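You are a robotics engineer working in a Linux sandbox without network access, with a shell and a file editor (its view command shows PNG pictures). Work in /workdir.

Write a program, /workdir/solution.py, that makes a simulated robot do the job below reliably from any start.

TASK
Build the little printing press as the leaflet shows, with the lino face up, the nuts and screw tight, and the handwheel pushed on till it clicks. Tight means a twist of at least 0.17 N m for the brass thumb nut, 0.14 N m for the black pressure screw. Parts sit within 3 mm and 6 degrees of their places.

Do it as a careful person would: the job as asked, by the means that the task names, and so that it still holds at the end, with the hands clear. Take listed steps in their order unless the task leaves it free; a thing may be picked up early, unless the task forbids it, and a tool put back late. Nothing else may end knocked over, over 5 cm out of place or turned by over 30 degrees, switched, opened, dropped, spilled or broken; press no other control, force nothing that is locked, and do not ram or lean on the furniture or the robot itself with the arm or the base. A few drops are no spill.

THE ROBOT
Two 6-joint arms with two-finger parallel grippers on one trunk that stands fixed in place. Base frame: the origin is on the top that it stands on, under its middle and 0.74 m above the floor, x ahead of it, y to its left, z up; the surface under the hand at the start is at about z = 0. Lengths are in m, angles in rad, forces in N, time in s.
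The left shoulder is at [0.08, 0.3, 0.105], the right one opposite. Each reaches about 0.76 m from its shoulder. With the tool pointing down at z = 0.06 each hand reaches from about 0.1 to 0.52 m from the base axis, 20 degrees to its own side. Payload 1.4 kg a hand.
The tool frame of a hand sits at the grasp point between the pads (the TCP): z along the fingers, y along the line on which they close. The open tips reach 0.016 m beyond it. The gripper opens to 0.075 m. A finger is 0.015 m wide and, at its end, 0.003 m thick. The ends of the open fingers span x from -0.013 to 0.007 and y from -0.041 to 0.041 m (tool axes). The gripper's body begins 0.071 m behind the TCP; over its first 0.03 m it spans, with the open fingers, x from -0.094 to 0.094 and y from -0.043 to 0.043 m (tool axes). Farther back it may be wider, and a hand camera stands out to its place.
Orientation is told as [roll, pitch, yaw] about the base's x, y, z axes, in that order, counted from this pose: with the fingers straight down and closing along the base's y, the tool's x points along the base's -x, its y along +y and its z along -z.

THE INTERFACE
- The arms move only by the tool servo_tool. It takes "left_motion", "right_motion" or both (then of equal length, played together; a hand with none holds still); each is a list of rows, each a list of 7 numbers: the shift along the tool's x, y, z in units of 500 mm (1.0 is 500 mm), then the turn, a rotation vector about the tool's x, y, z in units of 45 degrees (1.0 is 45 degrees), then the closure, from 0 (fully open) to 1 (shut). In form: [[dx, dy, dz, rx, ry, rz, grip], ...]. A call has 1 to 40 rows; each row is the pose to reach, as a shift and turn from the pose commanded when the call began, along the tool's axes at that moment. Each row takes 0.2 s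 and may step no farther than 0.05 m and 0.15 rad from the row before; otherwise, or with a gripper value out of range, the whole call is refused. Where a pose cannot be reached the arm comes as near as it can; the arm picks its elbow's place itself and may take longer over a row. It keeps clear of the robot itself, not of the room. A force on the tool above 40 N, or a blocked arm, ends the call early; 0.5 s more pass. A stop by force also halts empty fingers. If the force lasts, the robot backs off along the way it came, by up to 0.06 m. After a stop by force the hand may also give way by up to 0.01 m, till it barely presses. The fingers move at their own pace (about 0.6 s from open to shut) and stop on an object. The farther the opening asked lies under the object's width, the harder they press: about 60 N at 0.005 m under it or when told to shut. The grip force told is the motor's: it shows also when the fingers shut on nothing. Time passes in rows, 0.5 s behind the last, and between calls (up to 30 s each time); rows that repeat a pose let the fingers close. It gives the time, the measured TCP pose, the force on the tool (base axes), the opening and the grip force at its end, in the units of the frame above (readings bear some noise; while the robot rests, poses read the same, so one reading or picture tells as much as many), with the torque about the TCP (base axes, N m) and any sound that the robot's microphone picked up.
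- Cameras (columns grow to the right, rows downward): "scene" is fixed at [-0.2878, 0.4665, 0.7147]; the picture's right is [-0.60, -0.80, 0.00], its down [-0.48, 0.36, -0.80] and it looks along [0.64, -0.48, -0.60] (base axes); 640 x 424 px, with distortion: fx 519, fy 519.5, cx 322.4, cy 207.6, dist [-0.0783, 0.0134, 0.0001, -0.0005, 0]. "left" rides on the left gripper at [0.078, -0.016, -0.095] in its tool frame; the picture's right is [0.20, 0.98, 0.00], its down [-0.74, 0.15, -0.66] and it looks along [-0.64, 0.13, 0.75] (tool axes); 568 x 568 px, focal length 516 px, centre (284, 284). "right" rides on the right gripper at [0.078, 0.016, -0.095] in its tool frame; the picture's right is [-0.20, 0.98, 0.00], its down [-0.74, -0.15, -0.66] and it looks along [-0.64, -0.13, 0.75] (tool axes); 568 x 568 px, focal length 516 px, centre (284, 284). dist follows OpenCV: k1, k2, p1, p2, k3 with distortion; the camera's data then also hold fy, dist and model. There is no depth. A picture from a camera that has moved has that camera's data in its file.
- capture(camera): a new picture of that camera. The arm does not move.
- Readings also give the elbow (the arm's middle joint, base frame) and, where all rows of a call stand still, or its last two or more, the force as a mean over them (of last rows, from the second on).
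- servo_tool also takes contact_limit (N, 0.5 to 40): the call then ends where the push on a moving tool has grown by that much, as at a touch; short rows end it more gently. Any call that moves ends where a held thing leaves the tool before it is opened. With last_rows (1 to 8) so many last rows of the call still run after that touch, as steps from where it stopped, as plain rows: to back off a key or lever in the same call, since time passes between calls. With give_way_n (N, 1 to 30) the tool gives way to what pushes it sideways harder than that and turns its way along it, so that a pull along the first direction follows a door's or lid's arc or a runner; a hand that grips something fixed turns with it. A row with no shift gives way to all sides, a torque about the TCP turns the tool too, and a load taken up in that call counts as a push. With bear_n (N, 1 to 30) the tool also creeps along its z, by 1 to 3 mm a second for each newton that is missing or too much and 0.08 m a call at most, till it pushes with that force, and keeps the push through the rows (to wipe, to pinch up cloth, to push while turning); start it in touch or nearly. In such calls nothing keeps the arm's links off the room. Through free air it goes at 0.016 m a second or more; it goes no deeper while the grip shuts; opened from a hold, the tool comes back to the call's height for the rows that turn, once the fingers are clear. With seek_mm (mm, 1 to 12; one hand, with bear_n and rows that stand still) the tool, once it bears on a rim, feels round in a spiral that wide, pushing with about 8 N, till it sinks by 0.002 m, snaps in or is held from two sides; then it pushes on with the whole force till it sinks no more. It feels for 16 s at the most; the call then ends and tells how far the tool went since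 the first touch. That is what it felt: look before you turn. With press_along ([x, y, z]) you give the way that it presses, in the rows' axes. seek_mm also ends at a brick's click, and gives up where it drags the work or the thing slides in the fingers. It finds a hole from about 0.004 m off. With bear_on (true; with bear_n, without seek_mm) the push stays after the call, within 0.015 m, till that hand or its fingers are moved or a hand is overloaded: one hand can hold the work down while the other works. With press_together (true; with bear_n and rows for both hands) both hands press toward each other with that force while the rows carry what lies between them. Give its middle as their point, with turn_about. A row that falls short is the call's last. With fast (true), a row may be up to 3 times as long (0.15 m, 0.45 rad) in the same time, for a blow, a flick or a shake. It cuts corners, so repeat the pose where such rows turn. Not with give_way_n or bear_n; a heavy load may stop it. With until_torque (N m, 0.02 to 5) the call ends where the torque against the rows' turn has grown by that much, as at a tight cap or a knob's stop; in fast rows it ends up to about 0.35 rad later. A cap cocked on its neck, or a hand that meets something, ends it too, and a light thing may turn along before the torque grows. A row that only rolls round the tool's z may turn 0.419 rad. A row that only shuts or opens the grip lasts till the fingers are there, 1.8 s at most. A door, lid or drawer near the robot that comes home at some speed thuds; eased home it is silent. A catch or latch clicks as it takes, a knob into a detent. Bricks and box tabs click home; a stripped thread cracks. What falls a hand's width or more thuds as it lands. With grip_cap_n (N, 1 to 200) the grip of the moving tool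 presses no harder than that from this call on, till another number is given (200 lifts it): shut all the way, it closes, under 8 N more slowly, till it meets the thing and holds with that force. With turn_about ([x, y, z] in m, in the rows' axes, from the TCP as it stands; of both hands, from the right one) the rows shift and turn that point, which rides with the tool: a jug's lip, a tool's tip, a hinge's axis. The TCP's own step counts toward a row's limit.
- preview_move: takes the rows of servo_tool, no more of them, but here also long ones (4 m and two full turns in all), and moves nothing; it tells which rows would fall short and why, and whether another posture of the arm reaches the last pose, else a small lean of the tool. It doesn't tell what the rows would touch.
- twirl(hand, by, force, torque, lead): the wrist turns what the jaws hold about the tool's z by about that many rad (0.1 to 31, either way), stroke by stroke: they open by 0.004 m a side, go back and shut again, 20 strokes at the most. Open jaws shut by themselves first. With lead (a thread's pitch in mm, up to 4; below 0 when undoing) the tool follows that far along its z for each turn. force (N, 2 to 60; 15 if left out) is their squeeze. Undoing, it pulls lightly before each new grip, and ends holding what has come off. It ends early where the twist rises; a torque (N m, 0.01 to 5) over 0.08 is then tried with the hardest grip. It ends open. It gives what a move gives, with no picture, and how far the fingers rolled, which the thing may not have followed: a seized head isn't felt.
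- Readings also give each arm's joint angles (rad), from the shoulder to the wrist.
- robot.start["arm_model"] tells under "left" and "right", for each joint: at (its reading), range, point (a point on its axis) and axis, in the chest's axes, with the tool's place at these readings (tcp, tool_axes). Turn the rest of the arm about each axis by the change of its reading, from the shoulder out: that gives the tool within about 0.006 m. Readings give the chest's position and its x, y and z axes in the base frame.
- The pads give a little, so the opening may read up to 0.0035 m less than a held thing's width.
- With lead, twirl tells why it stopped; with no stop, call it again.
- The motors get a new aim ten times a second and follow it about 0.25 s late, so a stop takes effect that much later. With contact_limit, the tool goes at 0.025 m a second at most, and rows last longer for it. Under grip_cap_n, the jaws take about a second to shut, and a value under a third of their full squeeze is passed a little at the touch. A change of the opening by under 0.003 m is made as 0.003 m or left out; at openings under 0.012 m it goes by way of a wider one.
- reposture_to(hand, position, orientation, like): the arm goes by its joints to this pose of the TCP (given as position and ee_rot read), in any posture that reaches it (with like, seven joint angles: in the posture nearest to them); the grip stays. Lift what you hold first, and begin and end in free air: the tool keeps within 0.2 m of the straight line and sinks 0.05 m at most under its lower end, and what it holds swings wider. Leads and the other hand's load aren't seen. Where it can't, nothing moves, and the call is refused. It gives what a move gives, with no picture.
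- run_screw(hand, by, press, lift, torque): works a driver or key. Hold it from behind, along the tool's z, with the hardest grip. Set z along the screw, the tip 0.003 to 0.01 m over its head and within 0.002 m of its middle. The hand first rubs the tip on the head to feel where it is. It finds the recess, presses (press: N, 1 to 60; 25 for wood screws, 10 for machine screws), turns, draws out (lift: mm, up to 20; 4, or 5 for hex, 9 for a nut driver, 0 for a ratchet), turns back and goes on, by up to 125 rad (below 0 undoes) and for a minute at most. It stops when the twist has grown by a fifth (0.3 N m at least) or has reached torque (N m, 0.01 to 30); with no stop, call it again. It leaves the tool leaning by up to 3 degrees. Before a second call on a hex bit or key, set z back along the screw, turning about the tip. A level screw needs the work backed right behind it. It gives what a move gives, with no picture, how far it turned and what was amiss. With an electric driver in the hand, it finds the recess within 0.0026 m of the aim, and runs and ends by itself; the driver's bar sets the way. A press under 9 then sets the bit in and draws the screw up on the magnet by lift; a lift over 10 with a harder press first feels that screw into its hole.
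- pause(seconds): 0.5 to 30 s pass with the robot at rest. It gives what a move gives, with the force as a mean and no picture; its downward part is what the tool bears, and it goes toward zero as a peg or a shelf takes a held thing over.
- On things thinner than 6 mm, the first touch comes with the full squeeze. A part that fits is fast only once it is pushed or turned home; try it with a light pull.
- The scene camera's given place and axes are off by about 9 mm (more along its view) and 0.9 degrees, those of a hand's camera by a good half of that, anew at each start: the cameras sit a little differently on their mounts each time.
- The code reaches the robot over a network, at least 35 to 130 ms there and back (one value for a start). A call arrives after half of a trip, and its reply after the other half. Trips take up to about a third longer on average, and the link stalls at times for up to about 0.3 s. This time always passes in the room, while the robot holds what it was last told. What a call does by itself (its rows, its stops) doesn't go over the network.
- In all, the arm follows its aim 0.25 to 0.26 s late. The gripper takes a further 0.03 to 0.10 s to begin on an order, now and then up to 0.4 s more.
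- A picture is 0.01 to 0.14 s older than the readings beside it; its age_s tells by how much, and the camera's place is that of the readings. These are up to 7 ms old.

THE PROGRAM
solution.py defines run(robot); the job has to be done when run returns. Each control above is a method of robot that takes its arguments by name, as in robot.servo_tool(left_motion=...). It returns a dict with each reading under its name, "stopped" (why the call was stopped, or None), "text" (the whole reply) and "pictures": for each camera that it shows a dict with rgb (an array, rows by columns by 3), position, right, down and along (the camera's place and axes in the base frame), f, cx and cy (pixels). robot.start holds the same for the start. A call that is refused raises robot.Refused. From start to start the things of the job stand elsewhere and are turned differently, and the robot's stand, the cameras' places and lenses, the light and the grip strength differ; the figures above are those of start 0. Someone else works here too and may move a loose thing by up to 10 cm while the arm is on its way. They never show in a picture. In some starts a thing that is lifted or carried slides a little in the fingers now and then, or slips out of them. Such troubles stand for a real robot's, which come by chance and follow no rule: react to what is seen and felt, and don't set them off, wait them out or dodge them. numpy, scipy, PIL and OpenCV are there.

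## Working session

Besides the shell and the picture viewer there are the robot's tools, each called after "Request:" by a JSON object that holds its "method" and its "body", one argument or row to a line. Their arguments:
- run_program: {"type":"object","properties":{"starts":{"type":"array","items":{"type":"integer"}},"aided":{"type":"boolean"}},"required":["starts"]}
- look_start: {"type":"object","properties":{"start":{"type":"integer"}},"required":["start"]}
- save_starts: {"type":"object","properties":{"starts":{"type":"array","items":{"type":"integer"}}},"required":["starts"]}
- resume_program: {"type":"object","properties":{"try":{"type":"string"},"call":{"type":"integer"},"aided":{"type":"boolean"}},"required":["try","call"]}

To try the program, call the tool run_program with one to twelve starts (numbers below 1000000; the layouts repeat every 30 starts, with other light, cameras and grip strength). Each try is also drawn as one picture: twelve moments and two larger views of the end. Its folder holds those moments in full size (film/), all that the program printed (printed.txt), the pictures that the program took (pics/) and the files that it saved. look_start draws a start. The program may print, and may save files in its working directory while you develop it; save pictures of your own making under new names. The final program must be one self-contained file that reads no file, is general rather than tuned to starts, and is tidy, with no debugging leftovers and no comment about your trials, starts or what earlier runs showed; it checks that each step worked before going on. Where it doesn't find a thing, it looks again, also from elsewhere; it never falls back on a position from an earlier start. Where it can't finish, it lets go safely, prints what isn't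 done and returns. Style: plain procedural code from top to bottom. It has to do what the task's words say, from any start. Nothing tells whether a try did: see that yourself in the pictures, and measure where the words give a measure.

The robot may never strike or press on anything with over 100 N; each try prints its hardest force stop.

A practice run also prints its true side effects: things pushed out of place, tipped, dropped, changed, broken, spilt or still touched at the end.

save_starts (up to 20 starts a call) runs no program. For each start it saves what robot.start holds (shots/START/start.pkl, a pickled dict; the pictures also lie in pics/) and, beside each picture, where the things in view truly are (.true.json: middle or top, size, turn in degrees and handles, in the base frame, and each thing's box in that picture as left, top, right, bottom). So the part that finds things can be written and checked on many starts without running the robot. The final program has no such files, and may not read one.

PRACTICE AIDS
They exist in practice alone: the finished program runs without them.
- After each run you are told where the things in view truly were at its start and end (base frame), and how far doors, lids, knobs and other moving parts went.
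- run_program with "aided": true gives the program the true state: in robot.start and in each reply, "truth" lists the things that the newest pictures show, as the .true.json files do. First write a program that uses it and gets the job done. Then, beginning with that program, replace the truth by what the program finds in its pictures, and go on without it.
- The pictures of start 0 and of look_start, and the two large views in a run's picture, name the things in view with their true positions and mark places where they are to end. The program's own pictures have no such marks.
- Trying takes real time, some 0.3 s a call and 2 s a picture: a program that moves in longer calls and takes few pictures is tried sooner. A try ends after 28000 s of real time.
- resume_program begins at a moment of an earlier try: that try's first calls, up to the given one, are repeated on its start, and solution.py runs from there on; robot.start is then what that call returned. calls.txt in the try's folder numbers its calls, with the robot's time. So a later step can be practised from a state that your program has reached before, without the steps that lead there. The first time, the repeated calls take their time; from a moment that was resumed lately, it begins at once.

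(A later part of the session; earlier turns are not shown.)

```bash
cd /workdir; ls; ls src dev; wc -l src/*.py dev/*.py; cat src/a_geometry.py
```

```text
dev
pics
runs
shots
solution.py
src
start0
tools_ls.py
dev:
ba.pkl
ba.py
ba2.pkl
ba3.pkl
c1.py
c2.py
c3.py
c4.py
dv.py
f1.py
f2.py
f3.py
f4.py
f5.py
f6.py
fake.py
fp.pkl
fp2.pkl
g1.py
g2.py
g3.py
gp.pkl
gp2.pkl
h1.py
h2.py
k2.py
kin.py
lay.py
lib0.py
mk.py
models0.py
mont.py
p1.py
p2.py
p3.py
p4.py
p5.py
p9.py
pm.py
poses9.pkl
rec.py
seed.pkl
spy.py
sv.py
t1.pkl
t1.py
t2.py
t3.py
t3_0.pkl
t3_1.pkl
t4.py
t5.py
v9.pkl
views9.pkl
vis0.py
x1.py
x2.py

src:
a_geometry.py
b_shapes.py
c_vision.py
c_with_search.py
d_arms.py
e_motion.py
f_looking.py
g_finding.py
h_planning.py
z_run.py
   214 src/a_geometry.py
   183 src/b_shapes.py
   155 src/c_vision.py
   121 src/c_with_search.py
   136 src/d_arms.py
   148 src/e_motion.py
   235 src/f_looking.py
   148 src/g_finding.py
   150 src/h_planning.py
    13 src/z_run.py
    46 dev/ba.py
    17 dev/c1.py
    13 dev/c2.py
    10 dev/c3.py
    15 dev/c4.py
    19 dev/dv.py
     8 dev/f1.py
    13 dev/f2.py
    31 dev/f3.py
    10 dev/f4.py
    14 dev/f5.py
    32 dev/f6.py
   114 dev/fake.py
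    12 dev/g1.py
    42 dev/g2.py
    22 dev/g3.py
    14 dev/h1.py
    24 dev/h2.py
    20 dev/k2.py
    49 dev/kin.py
    38 dev/lay.py
    90 dev/lib0.py
     4 dev/mk.py
    41 dev/models0.py
    11 dev/mont.py
    46 dev/p1.py
    40 dev/p2.py
    10 dev/p3.py
    24 dev/p4.py
    10 dev/p5.py
    18 dev/p9.py
    65 dev/pm.py
    15 dev/rec.py
    17 dev/spy.py
    11 dev/sv.py
    25 dev/t1.py
    12 dev/t2.py
    20 dev/t3.py
     7 dev/t4.py
    11 dev/t5.py
   135 dev/vis0.py
    25 dev/x1.py
    12 dev/x2.py
  2715 total
"""Builds the little printing press with both arms.

The hand cameras find the parts by matching their shapes. Pictures of the press frame
calibrate the arms. Each part is taken with a grasp that also suits its place, lined up
by sight, set in and checked. Poses are 4 x 4 matrices in metres; shapes are given in mm.
"""
import functools
import itertools
from types import SimpleNamespace as Record

import cv2
import numpy as np
from scipy.optimize import least_squares
from scipy.sparse.csgraph import dijkstra
from scipy.spatial import ConvexHull

X, Y, Z = np.eye(3)
MM = 0.001
PI = np.pi


class Trouble(Exception):
    """A step did not work out."""


# ---------------------------------------------------------------- poses

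def rigid(turn=(0, 0, 0), shift=(0, 0, 0)):
    pose = np.eye(4)
    pose[:3, :3] = cv2.Rodrigues(np.array(turn, float))[0]
    pose[:3, 3] = shift
    return pose


def moved(shift):
    return rigid(shift=shift)


def from_axes(x, y, z, origin):
    pose = np.eye(4)
    left, _, right = np.linalg.svd(np.array([x, y, z], float).T)
    pose[:3, :3], pose[:3, 3] = left @ right, origin
    return pose


def invert(pose):
    back = np.eye(4)
    back[:3, :3] = pose[:3, :3].T
    back[:3, 3] = -pose[:3, :3].T @ pose[:3, 3]
    return back


def apply(pose, points):
    return points @ pose[:3, :3].T + pose[:3, 3]


def apply_all(poses, points):
    return points @ np.swapaxes(poses[:, :3, :3], 1, 2) + poses[:, None, :3, 3]


def twist(pose):
    """The shift and the rotation vector of a pose."""
    return np.concatenate([pose[:3, 3], cv2.Rodrigues(pose[:3, :3])[0].ravel()])


def untwist(step):
    return rigid(step[3:], step[:3])


def adjoint(pose):
    """Carries a small twist from a pose's own axes to those that the pose is given in."""
    carry = np.zeros((6, 6))
    carry[:3, :3] = carry[3:, 3:] = pose[:3, :3]
    carry[:3, 3:] = np.cross(pose[:3, 3], pose[:3, :3].T).T
    return carry


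def turned_about(point, turn):
    return moved(point) @ rigid(turn) @ moved(-np.asarray(point))


def between(start, end, share):
    return start @ untwist(share * twist(invert(start) @ end))


def length(vectors):
    return np.sqrt(np.sum(np.square(vectors), axis=-1))


def unit(vectors):
    return vectors / (length(vectors)[..., None] + 1e-12)


def angle_between(a, b):
    return np.arccos(np.clip(np.sum(unit(a) * unit(b), axis=-1), -1, 1))


# ---------------------------------------------------------------- shapes made of convex solids

def box(xs, ys, zs):
    return np.array(list(itertools.product(xs, ys, zs)), float)


def stack(*layers):
    """A solid through rectangles, each given as (xs, ys, z)."""
    return np.vstack([box(xs, ys, [z]) for xs, ys, z in layers])


def lathe(profile, axis=Z, origin=(0, 0, 0), sides=32):
    """A round solid from (radius, height) pairs."""
    turns = np.arange(sides)[:, None] * 2 * PI / sides
    circle = np.cos(turns) * np.roll(axis, 1) + np.sin(turns) * np.roll(axis, 2)
    return np.vstack([radius * circle + height * axis + origin for radius, height in profile])


def both(size):
    return -size, size


def mirrored(solids, *axes):
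    for axis in axes:
        solids = solids + [solid * (1 - 2 * axis) for solid in solids]
    return solids


def depth(shape, points):
    """How far points lie outside the shape (below zero: inside)."""
    heights = points @ shape.planes[:, :3].T + shape.planes[:, 3]
    return np.maximum.reduceat(heights, shape.first, axis=1).min(1)


def edge_samples(corners, hull, step):
    """Rows of point, direction and the two face normals along a solid's edges."""
    rows = []
    normals = hull.equations[:, :3]
    for face, (triangle, neighbours) in enumerate(zip(hull.simplices, hull.neighbors)):
        for k, other in enumerate(neighbours):
            if other > face and normals[face] @ normals[other] < 0.9999:
                a, b = corners[np.delete(triangle, k)]
                count = max(1, round(length(b - a) / step))
                shares = (np.arange(count)[:, None] + 0.5) / count
                rest = np.concatenate([unit(b - a), normals[face], normals[other]])
                rows.append(np.hstack([a + shares * (b - a), np.tile(rest, (count, 1))]))
    return np.vstack(rows)


def skin_samples(corners, hull, spacing):
    """Rows of point and normal, strewn evenly over a solid's faces."""
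    triangles = corners[hull.simplices]
    areas = length(np.cross(triangles[:, 1] - triangles[:, 0], triangles[:, 2] - triangles[:, 0])) / 2
    chance = np.random.default_rng(0)
    faces = chance.choice(len(areas), int(areas.sum() / spacing ** 2) + 1, p=areas / areas.sum())
    shares = chance.dirichlet([2, 2, 2], len(faces))
    return np.hstack([np.einsum("nk,nkd->nd", shares, triangles[faces]), hull.equations[faces, :3]])


def make_shape(painted, rings=(), step=2.0):
    """painted: {tint: solids}. rings: (centre, radius, normal) of circles seen on its faces."""
    tints = [tint for tint in painted for _ in painted[tint]]
    solids = [solid * MM for tint in painted for solid in painted[tint]]
    hulls = [ConvexHull(solid) for solid in solids]
    planes = [np.unique(hull.equations.round(6), axis=0) for hull in hulls]
    corners = np.vstack(solids)
    shape = Record(solids=solids, corners=corners, low=corners.min(0), high=corners.max(0),
                   planes=np.vstack(planes), first=np.cumsum([0] + [len(p) for p in planes[:-1]]),
                   outlines={})
    shape.centre = (shape.low + shape.high) / 2
    shape.radius = length(corners - shape.centre).max()

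    edges = np.vstack([edge_samples(solid, hull, step * MM) for solid, hull in zip(solids, hulls)])
    at, one, two = edges[:, :3], edges[:, 6:9], edges[:, 9:12]
    left, right, over = (depth(shape, at + 0.2 * MM * unit(way)) < 0 for way in (one - two, two - one, one + two))
    sharp = np.sum(one * two, axis=1) < 0.92
    keep = np.where(sharp, np.where(over, left ^ right, ~(left ^ right)), ~over)
    edges, sharp = edges[keep], sharp[keep]
    shape.hull_points = np.vstack([edges[:, :3], corners])
    for centre, radius, normal in rings:
        spokes = lathe([(1, 0)], np.abs(normal), sides=max(12, int(2 * PI * radius / step)))
        normals = np.tile(normal, (len(spokes), 2))
        edges = np.vstack([edges, np.hstack([(centre + radius * spokes) * MM, np.cross(normal, spokes), normals])])
        sharp = np.append(sharp, np.ones(len(spokes), bool))
    shape.edges, shape.sharp = edges, sharp

    skins = [skin_samples(solid, hull, shape.radius / 7) for solid, hull in zip(solids, hulls)]
    skin, tint = np.vstack(skins), np.repeat(tints, [len(rows) for rows in skins])
    outside = depth(shape, skin[:, :3] + 0.3 * MM * skin[:, 3:]) > 0
    shape.skin, shape.tint = skin[outside], tint[outside]
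    points = np.vstack([shape.hull_points, shape.skin[:, :3]])
    shape.cloud = points[np.unique((points / min(0.018, shape.radius / 3)).round(), axis=0, return_index=True)[1]]
    return shape


def hidden(shape, eye, points, swell=-0.05 * MM):
    """Which points the shape, grown by swell, hides from the eye (all in the shape's axes)."""
    rays = points - eye
    reach = length(rays)[:, None]
    slope = (rays / reach) @ shape.planes[:, :3].T
    meets = (swell - shape.planes[:, :3] @ eye - shape.planes[:, 3]) / np.where(np.abs(slope) < 1e-9, 1e-9, slope)
    enter = np.maximum.reduceat(np.where(slope < -1e-9, meets, 0), shape.first, axis=1)
    leave = np.minimum.reduceat(np.where(slope >= -1e-9, meets, 9), shape.first, axis=1)
    return ((enter < leave) & (enter < reach - 0.7 * MM)).any(1)


def gap(shape, pose, other, other_pose, far=0.02):
    """The clearance between two shapes, told up to far."""
    if length(apply(pose, shape.centre) - apply(other_pose, other.centre)) > shape.radius + other.radius + far:
        return far
    relative = invert(pose) @ other_pose
    for body, points in ((shape, apply(relative, other.hull_points)), (other, apply(invert(relative), shape.hull_points))):
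        near = points[((points > body.low - far) & (points < body.high + far)).all(1)]
        if len(near):
            far = min(far, depth(body, near).min())
    return far
```

```bash
cd /workdir; cat src/b_shapes.py
```

```text
# ---------------------------------------------------------------- the press and its parts
# Every part is drawn as it sits in the press: x along the bed, y along the rollers, z up.

STUDS = [np.array([-18.5, 41, 0]), np.array([18.5, -41, 0])]


def frame_shape():
    post = np.vstack([stack(((10.6, 41.8), (35.2, 46.9), 11.7), ((11.6, 26), (35.2, 46.9), 121.9)),
                      box([10.6], (35.2, 46.9), [120])])
    legs = [box(xs, (18.9, 25.3), (11.7, 43.3)) for xs in ((20.2, 29.9), (69.5, 79))]
    guide = stack(((15, 26.2), (29.6, 35.2), 44.1), ((15, 26.2), (29.6, 35.2), 58.8), ((15, 26.2), (34, 35.2), 62.5))
    studs = [lathe([(2.95, 121.9), (2.95, 145.3), (2, 146.2)], origin=stud, sides=16) for stud in STUDS]
    return make_shape({
        "green": [box(both(85), both(55.9), (1.3, 11.7))] + mirrored([post] + legs, X, Y)
        + mirrored([box(both(10.6), (35.2, 46.9), (11.7, 21.6))], Y),
        "steel": mirrored([box((16.9, 82.1), (18, 26.2), (43.3, 50))], X, Y) + studs,
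        "bronze": mirrored([guide], X, Y)}, step=3)


def board_shape():
    """The parts board with its wooden rests, in the frame's axes."""
    rests = mirrored([box((-80, 40), (354, 366), (0, 24))], Y) + [box((80, 102), (154, 176), (0, 23))]
    rests += [box((52, 91), both(4) + np.array(y), (0, 10)) for y in (-167, -224)]
    for x, half, ys in ((-30, 17, (-153.5, -236.5)), (-120, 12, (-152.5, -233.5))):
        for y in ys:
            rests += [box(both(half) + np.array(x), (y - 4, y + 4), (0, 9))]
            rests += [box((x + side * half, x + side * (half - 6)), (y - 4, y + 4), (9, 22)) for side in (-1, 1)]
    rests += [box((-83, -25), ys, (0, 13)) for ys in ((-304.5, -300), (-324, -319.5))]
    return make_shape({"grey": [box((-170, 130), both(380), (-6, 0))], "wood": rests}, step=5)


def surroundings_shape():
    """Room to keep out of, in the frame's axes: the leaflet, the wall and the goods beside the board."""
    return make_shape({"grey": [stack(((153, 400), (-200, 320), -6), ((275, 400), (-200, 320), 270)),
                                box((350, 400), both(800), (-6, 700)), box((220, 400), both(800), (-6, 30)),
                                box((-200, 50), (-800, -415), (-6, 45)), box((120, 400), (600, 800), (-6, 60))]}, step=15)


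def bearing_shape():
    foot = stack((both(8.55), both(9), 0), (both(10.06), both(9), 2.5), (both(10.06), both(9), 9.1))
    prong = stack(((5.23, 10.06), both(9), 9.1), ((5.23, 10.06), both(9), 31), ((8, 10.06), both(9), 36))
    flange = stack(((10.06, 14), (7.7, 9), 2.5), ((10.06, 14), (6.25, 9), 5.5), ((10.06, 14), (6.25, 9), 36))
    return make_shape({"bronze": [foot] + mirrored([prong], X) + mirrored([flange], X, Y)}, step=1.5)


def block_shape():
    core = stack((both(8.3), both(4.9), 0), (both(10.06), both(6.25), 2.5), (both(10.06), both(6.25), 16))
    cheek = stack((both(14), (7.7, 9), 5), (both(14), (6.25, 9), 8), (both(14), (6.25, 9), 16))
    return make_shape({"black": [core] + mirrored([cheek], Y)}, step=1.5)


def steel_roller_shape():
    return make_shape({"steel": [lathe([(13, -29), (14, -28), (14, 28), (13, 29)], Y),
                                 lathe([(4, -78), (5, -77), (5, 49), (4, 50)], Y, sides=20)]})


def rubber_roller_shape():
    return make_shape({"black": [lathe([(13.85, -34.5), (13.85, 34.5)], Y)], "steel": [lathe([(10, -47), (10, 47)], Y)]})


def bed_shape():
    rim = mirrored([box((27.8, 75), both(28.75), (5, 10))], X) + mirrored([box(both(27.8), (22.2, 28.75), (5, 10))], Y)
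    return make_shape({"steel": [box(both(75), both(28.75), (0.3, 5))] + rim}, step=2.5)


def lino_shape():
    return make_shape({"wood": [box(both(27), both(21.8), (0.7, 10.5))], "print": [box(both(27), both(21.8), (10.5, 12.8))]})


def yoke_shape():
    return make_shape({"steel": [box(both(14), both(34), (0.2, 9.9))] + mirrored([box(both(8.9), (34, 47), (0.2, 9.9))], Y)})


def bridge_shape():
    holes = [((0, 0, 14), 3.6, Z)] + [(stud + z * Z, 3.2, way * Z) for stud in STUDS for z, way in ((9.9, 1), (0, -1))]
    return make_shape({"green": [box(both(26), both(53), (0, 9.9))], "brass": [lathe([(9.1, 9.9), (9.1, 14)], sides=24)]}, holes)


def nut_shape():
    return make_shape({"brass": [lathe([(10.8, 4), (10.8, 14)]), lathe([(6, 0), (6, 4)], sides=20)]},
                      [((0, 0, 14), 2.75, Z), ((0, 0, 0), 2.75, -Z)], step=1.5)


def screw_shape():
    return make_shape({"black": [lathe([(14.7, 36), (14.7, 46.5), (13.5, 48)])],
                       "steel": [lathe([(2.7, 0), (4, 1.5), (4, 36)], sides=20)]}, step=1.5)


def wheel_shape():
    disc = lathe([(26, 0), (28, -2), (28, -12), (26, -14)], Y, sides=40)
    return make_shape({"red": [disc]}, [((0, 0, 0), 4.9, Y), ((0, -14, 0), 20.4, -Y), ((0, -14, 0), 9.1, -Y)])


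def along(axis, places, start=(0, 0, 0)):
    return [np.add(start, place * axis) for place in places]


def make_kind(name, shape, tint, ups, grips, axis=Z, folds=2):
    """ups: the ways up that it can rest. grips: (closing axis, width, middles). It looks the same folds times round axis."""
    grasps = []
    for closing, width, middles in grips:
        for middle, turn, reach, sign in itertools.product(middles, np.radians(range(0, 360, 10)), (9, 2), (1, -1)[:1 + (folds == 2)]):
            ahead = rigid(closing * turn)[:3, :3] @ np.roll(closing, 1)
            pose = from_axes(np.cross(sign * closing, ahead), sign * closing, ahead, np.multiply(middle, MM)) @ moved((MM, 0, -reach * MM))
            cost = 20 * length(np.multiply(middle, MM) - shape.centre) + 0.04 * reach + 0.6 * (width < 12)
            grasps.append((pose, width, min(75, np.ptp(shape.corners @ closing) / MM + 18), cost))
    poses, widths, openings, costs = map(np.array, zip(*grasps)) if grasps else [()] * 4
    return Record(name=name, shape=shape, tint=tint, ups=ups, axis=axis, round=folds > 2,
                  twins=np.array([rigid(axis * 2 * PI * k / folds) for k in range(folds)]),
                  grasps=Record(poses=poses, widths=widths, openings=openings, costs=costs))


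def make_kinds():
    kinds = [
        make_kind("bed", bed_shape(), "steel", [Z], [(Y, 58, along(X, (0, 25, 40, 46, 52, 60), 7 * Z))]),
        make_kind("bridge", bridge_shape(), "green", [Z, -Z], [(X, 52, [(0, y, z) for y in (0, 12, 24) for z in (6, 9)])]),
        make_kind("steel roller", steel_roller_shape(), "steel", [Z],
                  [(X, 28, along(Y, (-18, -9, 0, 9, 18))), (X, 10, along(Y, (-62, -69)))], Y, 24),
        make_kind("rubber roller", rubber_roller_shape(), "black", [Z], [(X, 28, along(Y, (-16, -8, 0, 8, 16)))], Y, 24),
        make_kind("yoke", yoke_shape(), "steel", [Z], [(X, 28, along(Y, (0, 10, 20), 6 * Z))]),
        make_kind("handwheel", wheel_shape(), "red", [Z, Y, -Y],
                  [(X, 56, [(0, -7, 0)]), (Y, 14, [(0, -7, 20)]), (-Y, 14, [(0, -7, 20)])], Y, 24),
        make_kind("lino", lino_shape(), "print", [Z, -Z],
                  [(Y, 44, [(x, 0, z) for x in (0, 8, 16, 21) for z in (9, 12)]), (X, 54, [(0, y, z) for y in (0, 10) for z in (9, 12)])]),
        make_kind("screw", screw_shape(), "black", [X, Z, -Z], [(X, 30, along(Z, (40, 44))), (X, 8, along(Z, (18, 26)))], Z, 24),
        make_kind("bearing", bearing_shape(), "bronze", [Z, Y, X],
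                  [(Y, 18, [(x, 0, z) for x in (0, 7) for z in (8, 19, 29)]), (X, 28, along(Z, (12, 20, 28)))]),
        make_kind("block", block_shape(), "black", [Z, Y, X, -Z],
                  [(Y, 18, [(x, 0, z) for x in (0, 6) for z in (9, 12)]), (X, 28, along(Z, (9, 12)))]),
        make_kind("nut", nut_shape(), "brass", [Z, -Z, X, unit(X + Z)],
                  [(X, 22, along(Z, (8, 11))), (Z, 14, [(0, 0, 7)]), (-Z, 14, [(0, 0, 7)])], Z, 24)]
    return {kind.name: kind for kind in kinds}


def make_step(name, place, gates, drop, way=Z):
    """Where a part sits in the frame. It is lined up at gates mm out along way, and may fall the last drop mm."""
    return Record(name=name, seat=moved(np.multiply(place, MM)), gates=np.multiply(gates, MM), drop=drop * MM, way=way,
                  threaded=name in ("nut", "screw"))


STEPS = [make_step("bearing", (0, 41, 21.6), (128, 103), 50), make_step("bearing", (0, -41, 21.6), (128, 103), 50),
         make_step("steel roller", (0, 0, 35.8), (128,), 45), make_step("bed", (0, 0, 49.7), (100, 16), 8),
         make_step("lino", (0, 0, 54), (96, 8), 12), make_step("rubber roller", (0, 0, 80.8), (80, 52), 25),
         make_step("block", (0, 41, 90.8), (59, 34), 20), make_step("block", (0, -41, 90.8), (59, 34), 20),
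         make_step("yoke", (0, 0, 106.6), (43, 18), 12), make_step("bridge", (0, 0, 121.9), (27,), 5),
         make_step("nut", STUDS[0] + 131.8 * Z, (17,), 0), make_step("nut", STUDS[1] + 131.8 * Z, (17,), 0),
         make_step("screw", (0, 0, 116.5), (22,), 0), make_step("handwheel", (0, -66, 35.8), (15,), 0, -Y)]


# ---------------------------------------------------------------- the hand, in the tool's axes

def finger_solids(opening):
    cuts = [((-4.5, 6.4), (0, 2.7), 16), ((-13.5, 6.8), (0, 4.1), 6), ((-27.4, 7.8), (0, 6.6), -12.6),
            ((-42, 8.8), (0.9, 13.5), -32), ((-66, 13), (0.5, 19), -52)]
    solids = [stack(a, b) for a, b in zip(cuts, cuts[1:])] + [box((-93, 14), (0, 22), (-66, -52))]
    return mirrored([solid + Y * opening / 2 for solid in solids], Y)


@functools.cache
def fingers_shape(opening):
    return make_shape({"black": finger_solids(opening)}, step=1.5)


@functools.cache
def hand_shape(side, opening):
    """The whole hand at an opening in whole mm. side is 1 for the left one and -1 for the right."""
    camera = np.array([87, -18 * side, -105])
    body = [box((-94, 8), both(44), (-84, -66)), box((-94, -70), both(18), (-110, -84)),
            lathe([(32, -84), (32, -196)], origin=(-44, 0, 0), sides=12),
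            np.vstack([box(both(5), both(5), both(5)) + end for end in (camera, (-20, 0, -114))]),
            lathe([(12, -19), (20, -8), (20, 8), (12, 19)], origin=camera, sides=8)]
    return make_shape({"black": finger_solids(opening) + body}, step=4)


@functools.cache
def hand_points(side, width, opening):
    """Points all over a hand whose fingers move between two openings."""
    shapes = [hand_shape(side, opening)] + [fingers_shape(size) for size in (width, (width + opening) // 2)]
    skins = [skin_samples(solid, ConvexHull(solid), 3.5 * MM)[:, :3] for solid in shapes[0].solids]
    points = np.vstack([shapes[0].hull_points] + skins + [shape.hull_points[shape.hull_points[:, 2] > -0.01] for shape in shapes[1:]])
    return points[(depth(shapes[0], points) > -MM) | (points[:, 2] > -0.01)].astype(np.float32)
```

View /workdir/start0/pics/000_scene.png

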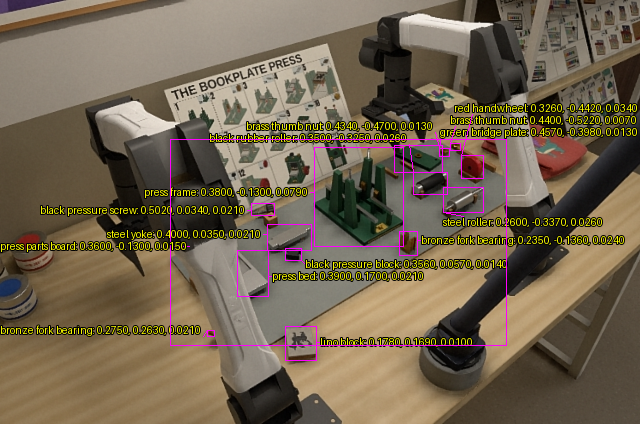

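```bash
cd /workdir; cat src/c_vision.py src/c_with_search.py
```

```text
# ---------------------------------------------------------------- pictures

def make_view(shot, pose):
    """A picture with its camera's pose. The image is scaled so that its grain is about one."""
    rgb = shot["rgb"].astype(np.float32)
    image = np.sqrt(cv2.GaussianBlur(rgb, (0, 0), 0.7) + 4)
    grain = np.median(length(image[:, 2:] - image[:, :-2]))
    return Record(rgb=rgb, image=image / max(grain, 0.05), pose=pose, f=shot["f"], size=np.array(rgb.shape[1::-1]),
                  centre=np.array([shot["cx"], shot["cy"]]) - 0.5, white=np.median(rgb, axis=(0, 1)),
                  screens=[], balls=np.zeros((0, 4)), maps={})


def project(view, points):
    """Pixels of points that are given in the camera's axes."""
    return points[..., :2] / np.maximum(points[..., 2:], 1e-3) * view.f + view.centre


def look_up(image, pixels):
    pixels = pixels.astype(np.float32).reshape(len(pixels), -1, 2)
    return cv2.remap(image, pixels[..., 0], pixels[..., 1], cv2.INTER_LINEAR, borderMode=cv2.BORDER_REPLICATE)


def outline(shape, eye):
    """The edge samples that an eye sees on the shape alone."""
    towards = eye - shape.edges[:, :3]
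    one, two = (np.sum(towards * shape.edges[:, k:k + 3], axis=1) > 0 for k in (6, 9))
    edges = shape.edges[(one ^ two) | (one & two & shape.sharp)]
    return edges[~hidden(shape, eye, edges[:, :3])]


def facing_skin(shape, eye):
    index = np.nonzero(np.sum(unit(eye - shape.skin[:, :3]) * shape.skin[:, 3:], axis=1) > 0.15)[0]
    return index[~hidden(shape, eye, shape.skin[index, :3])]


def in_sight(view, thing, points, screens):
    """Which points of a thing lie in the picture and behind none of the screens."""
    placed = apply(thing.pose, points)
    local = apply(invert(view.pose), placed)
    pixels = project(view, local)
    clear = (pixels > 4).all(1) & (pixels < view.size - 5).all(1) & (local[:, 2] > 0.02)
    eye = view.pose[:3, 3]
    rays, reach = unit(placed - eye), length(placed - eye)[:, None]
    ahead = rays @ (view.balls[:, :3] - eye).T
    clear &= ~((length(view.balls[:, :3] - eye) ** 2 - ahead ** 2 < view.balls[:, 3] ** 2) & (ahead > 0) & (ahead < reach)).any(1)
    for screen in screens:
        middle = apply(screen.pose, screen.shape.centre) - eye
        near = clear & (middle @ middle - (rays @ middle) ** 2 < (screen.shape.radius + 2 * MM) ** 2)
        if screen is not thing and near.any():
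            back = invert(screen.pose)
            clear[near] = ~hidden(screen.shape, apply(back, eye), apply(back, placed[near]), screen.swell)
    return clear


def screens_of(view, things):
    """What may hide something in a view: the given things, and the hands as they stood then."""
    return list(things) + [Record(shape=shape, pose=view.pose @ pose, swell=swell) for shape, pose, swell in view.screens]


def edge_pixels(view, relative, edges):
    """Camera points, pixels and image normals of edge samples."""
    points = apply(relative, edges[:, :3])
    pixels = project(view, points)
    along = unit(project(view, points + 0.1 * MM * edges[:, 3:6] @ relative[:3, :3].T) - pixels)
    return points, pixels, along[:, ::-1] * [1, -1]


def seen_edges(view, thing, things):
    edges = outline(thing.shape, apply(invert(thing.pose), view.pose[:3, 3]))
    return edges[in_sight(view, thing, edges[:, :3], screens_of(view, things))]


def match_edges(view, pixels, normals, width):
    """For each sample: the offset to the likeliest edge across it, and how good that edge is."""
    reach = int(max(3, 2.5 * width))
    offsets = np.arange(-reach - 1, reach + 1.01, 0.5)
    line = pixels[:, None] + offsets[:, None] * normals[:, None]
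    aside = normals[:, None, ::-1] * [1, -1]
    strands = [look_up(view.image, line + k * aside) for k in (-2, 0, 2)]
    profile = sum(strands) / 3
    across = length(profile[:, 3:-1] - profile[:, 1:-3])
    along = length((strands[2] - strands[0])[:, 2:-2]) / 4
    offsets = offsets[2:-2]
    peak = np.zeros_like(across)
    peak[:, 1:-1] = (across[:, 1:-1] > across[:, :-2]) & (across[:, 1:-1] >= across[:, 2:])
    worth = peak * across ** 2 / (across ** 2 + 2 + 2 * along ** 2) * np.exp(-0.5 * (offsets / width) ** 2)
    best, rows = worth.argmax(1).clip(1, len(offsets) - 2), np.arange(len(pixels))
    a, b, c = (across[rows, best + k] for k in (-1, 0, 1))
    return offsets[best] + 0.25 * np.clip((a - c) / np.minimum(a - 2 * b + c, -1e-6), -2, 2), worth[rows, best]


def tie(first, on_first, second, on_second, spread):
    """A belief that two places coincide, within spread (mm and degrees, in their own axes)."""
    return first, on_first, second, on_second, 1 / (np.array(spread) * np.repeat([MM, PI / 180], 3))


def adjust(free, sights, ties, things, widths):
    """Moves the free views and things till the edges of all sights (view, thing) lie on the pictures' edges.

    Gives the covariance of the first of them, in its own axes."""
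    place = {id(item): slice(6 * k, 6 * k + 6) for k, item in enumerate(free)}

    def spread_out(*parts):
        rows = np.zeros((len(parts[0][1]), 6 * len(free)))
        for item, columns in parts:
            if id(item) in place:
                rows[:, place[id(item)]] += columns
        return rows

    for round_, width in enumerate(widths):
        if round_ % 2 == 0:
            samples = [seen_edges(view, thing, things) for view, thing in sights]
        slopes, misses, worths = [np.zeros((0, 6 * len(free)))], [[]], [[]]
        for (view, thing), edges in zip(sights, samples):
            if len(edges) < 6:
                continue
            relative = invert(view.pose) @ thing.pose
            points, pixels, normals = edge_pixels(view, relative, edges)
            miss, worth = match_edges(view, pixels, normals, width)
            pull = np.c_[normals, -np.sum(normals * points[:, :2], axis=1) / points[:, 2]] * view.f / points[:, 2:]
            own = pull @ relative[:3, :3]
            slopes.append(spread_out((thing, np.c_[own, np.cross(edges[:, :3], own)]),
                                     (view, -np.c_[pull, np.cross(points, pull)])))
            misses.append(miss)
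            worths.append(worth / max(1, width / 1.5) ** 2)
        slopes, misses, worths = np.vstack(slopes), np.concatenate(misses), np.concatenate(worths)
        stiffness, drive = np.eye(6 * len(free)) * 1e-3, np.zeros(6 * len(free))
        for first, on_first, second, on_second, weights in ties:
            rows = weights[:, None] * spread_out((first, -adjoint(invert(on_first))), (second, adjoint(invert(on_second))))
            stiffness += rows.T @ rows
            drive -= rows.T @ (weights * twist(invert(first.pose @ on_first) @ second.pose @ on_second))
        step = np.zeros(6 * len(free))
        for _ in range(4):
            weighted = slopes.T * (worths / (1 + ((misses - slopes @ step) / (0.5 * width)) ** 2))
            step = np.linalg.solve(weighted @ slopes + stiffness, weighted @ misses + drive)
        for item in free:
            item.pose = item.pose @ untwist(step[place[id(item)]])
    return np.linalg.inv(weighted @ slopes + stiffness)[:6, :6]



def fit_score(view, thing, things):
    """How well the picture bears out a thing's edges, most of all its silhouette, and the share of them in sight."""
    eye = apply(invert(thing.pose), view.pose[:3, 3])
    whole = outline(thing.shape, eye)
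    edges = whole[in_sight(view, thing, whole[:, :3], screens_of(view, things))]
    if len(edges) < 12:
        return 0, 0
    _, pixels, normals = edge_pixels(view, invert(view.pose) @ thing.pose, edges)
    misses, worths = match_edges(view, pixels, normals, 3)
    hits = worths * (np.abs(misses) < 1.2)
    rim = np.prod([np.sum((eye - edges[:, :3]) * edges[:, k:k + 3], axis=1) for k in (6, 9)], axis=0) < 0
    present = np.average(np.minimum(hits / 0.5, 1), weights=0.3 + rim)
    return 0.4 * hits.sum() / (worths.sum() + 0.1) + 0.6 * present, len(edges) / len(whole)

# ---------------------------------------------------------------- searching pictures

TINTS = ["green", "bronze", "brass", "black", "red", "steel", "wood", "print"]
BORDER = 100


def ramp(values, none, full):
    return np.clip((values - none) / (full - none), 0, 1)


def tint_fits(view, colours):
    """For each tint, how well the colours fit it."""
    red, light, blue = np.moveaxis(np.log((colours + 3) / (view.white + 3)), -1, 0)
    warm, yellow = red - light, light - blue
    plain = ramp(np.abs(warm - 0.03) + np.abs(yellow) + 0.06 * np.minimum(light, 0), 0.22, 0.1)
    return [ramp(warm, -0.08, -0.2), ramp(yellow, 0.3, 0.55) * ramp(yellow - warm, 0.05, 0.25),
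            ramp(yellow, 0.3, 0.5) * ramp(yellow - 1.6 * warm, -0.05, 0.2), plain * ramp(light, -0.25, -0.6),
            ramp(warm - yellow, 0.15, 0.45), plain * ramp(light, -1.3, -0.7), ramp(warm, 0.12, 0.25) * ramp(yellow, 0.1, 0.25),
            ramp(warm, 0.015, 0.05) * ramp(yellow, 0.2, 0.11)]


def tint_score(view, thing, things):
    """How well the picture bears out a thing's colours."""
    shape = thing.shape
    index = facing_skin(shape, apply(invert(thing.pose), view.pose[:3, 3]))
    index = index[in_sight(view, thing, shape.skin[index, :3], screens_of(view, things))]
    if len(index) < 4:
        return 0
    pixels = project(view, apply(invert(view.pose) @ thing.pose, shape.skin[index, :3]))
    fits = tint_fits(view, look_up(cv2.blur(view.rgb, (3, 3)), pixels)[:, 0])
    return np.mean([fits[TINTS.index(tint)][k] for k, tint in enumerate(shape.tint[index])])


def edge_maps(view, size):
    """For eight directions, how clearly an edge runs by each pixel."""
    small = cv2.resize(view.image, size, interpolation=cv2.INTER_AREA)
    right, down = cv2.Sobel(small, -1, 1, 0) / 8, cv2.Sobel(small, -1, 0, 1) / 8
    cosine, sine = (right ** 2 - down ** 2).sum(2), (2 * right * down).sum(2)
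    power = np.hypot(cosine, sine) + 1e-6
    crest = np.maximum(np.sqrt(power) - 0.8 * cv2.blur(np.sqrt(power), (7, 7)), 0) ** 2
    fits = [np.maximum(0, (cosine * np.cos(turn) + sine * np.sin(turn)) / power) ** 2 for turn in np.arange(8) * PI / 4]
    return [cv2.GaussianBlur(cv2.dilate(fit * crest / (crest + 0.25), np.ones((3, 3))), (0, 0), 0.8) for fit in fits]


def feature_maps(view, shrink):
    """Edge and tint maps at a reduced size, with a neutral value on the fingers and round the picture."""
    if shrink not in view.maps:
        size = tuple(view.size // shrink)
        maps = np.array(edge_maps(view, size) + tint_fits(view, cv2.resize(view.rgb, size, interpolation=cv2.INTER_AREA)), np.float32)
        covered = np.zeros(size[::-1], np.uint8)
        for shape, pose, _ in view.screens[:1]:
            for solid in shape.solids:
                cv2.fillConvexPoly(covered, cv2.convexHull((project(view, apply(pose, solid)) / shrink).astype(np.int32)), 1)
        maps[:, cv2.dilate(covered, np.ones((3, 3))) > 0] = 0.3
        view.maps[shrink] = np.pad(maps, ((0, 0), (BORDER, BORDER), (BORDER, BORDER)), constant_values=0.3)
    return view.maps[shrink]


def features(shape, eye):
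    """A sample of the edges and skin that show from about this eye: points, edge directions and tint channels."""
    way = eye - shape.centre
    key = (*np.round(unit(way) * 8), length(way) < 4 * shape.radius)
    if key not in shape.outlines:
        chance = np.random.default_rng(0)
        edges, skin = outline(shape, eye), facing_skin(shape, eye)
        edges, skin = edges[np.resize(chance.permutation(len(edges)), 72)], np.resize(chance.permutation(skin), 24)
        shape.outlines[key] = (np.vstack([edges[:, :3], shape.skin[skin, :3]]), edges[:, 3:6],
                               [8 + TINTS.index(tint) for tint in shape.tint[skin]])
    return shape.outlines[key]


def slide(view, shape, poses, reach, coarsest=3):
    """Shifts each pose by up to reach pixels to where it fits the picture best. Gives (score, pose), best first."""
    relative = invert(view.pose) @ poses
    middles = apply_all(relative, shape.centre[None])[:, 0]
    shrink = 2 ** int(np.clip(np.log2(shape.radius * view.f / length(middles[0]) / 13), 1, coarsest))
    points, directions, tints = map(np.array, zip(*[features(shape, invert(pose)[:3, 3]) for pose in relative]))
    pixels = project(view, apply_all(relative, points))
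    along = project(view, apply_all(relative, points[:, :72] + 0.1 * MM * directions)) - pixels[:, :72]
    channels = np.hstack([np.round(np.arctan2(along[..., 1], along[..., 0]) * 8 / PI + 4).astype(int) % 8, tints])
    maps, reach = feature_maps(view, shrink), int(reach / shrink) + 1
    windows = np.lib.stride_tricks.sliding_window_view(maps, (2 * reach + 1,) * 2, axis=(1, 2))
    corners = (((pixels + 0.5) / shrink).astype(int) + BORDER - reach).clip(0, np.array(windows.shape[2:0:-1]) - 1)
    found = []
    for pose, middle, channel, corner in zip(relative, middles, channels, corners):
        scores = windows[channel, corner[:, 1], corner[:, 0]].mean(0)
        shift = np.array(np.unravel_index(scores.argmax(), scores.shape))[::-1] - reach
        ray = np.append(middle[:2] / middle[2] + shift * shrink / view.f, 1)
        found.append((scores.max(), view.pose @ rigid(np.cross(unit(middle), unit(ray))) @ pose))
    return sorted(found, key=lambda entry: -entry[0])


def resting(shape, up, height=0):
    """The pose of a shape that rests this way up, with its middle over the origin."""
    pose = rigid(unit(np.cross(up, Z) + 1e-6 * X) * angle_between(up, Z)) @ moved(-shape.centre)
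    return moved((height - apply(pose, shape.corners)[:, 2].min()) * Z) @ pose


def rest_poses(kind, ups, step=10):
    """The different looking poses of a kind on a level top."""
    poses = []
    for up in ups:
        upright = abs(up @ kind.axis) > 0.99
        turns = np.arange(0, 360 / len(kind.twins) if upright else 360, 360 if upright and kind.round else step)
        poses += list(spin(2, np.radians(turns)) @ resting(kind.shape, up))
    return np.array(poses)


def search(view, kind, height, wanted):
    """Likely poses of a kind on a top at this height, at the places that are wanted. Gives (score, pose), best first."""
    found = []
    poses, eye = rest_poses(kind, kind.ups), view.pose[:3, 3]
    fitting = feature_maps(view, 4)[8 + TINTS.index(kind.tint), BORDER:, BORDER:]
    for pixel in itertools.product(range(55, view.size[0], 92), range(55, 400, 92)):
        ray = view.pose[:3, :3] @ np.append((pixel - view.centre) / view.f, 1)
        place = eye + ray * (eye[2] - height - kind.shape.centre[2]) / max(-ray[2], 0.01)
        column, row = np.array(pixel) // 4
        if wanted(place) and (fitting[max(row - 14, 0):row + 14, max(column - 14, 0):column + 14] > 0.45).sum() > 8:
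            found += slide(view, kind.shape, moved((*place[:2], height)) @ poses, 52)[:3]
    return sorted(found, key=lambda entry: -entry[0])
```

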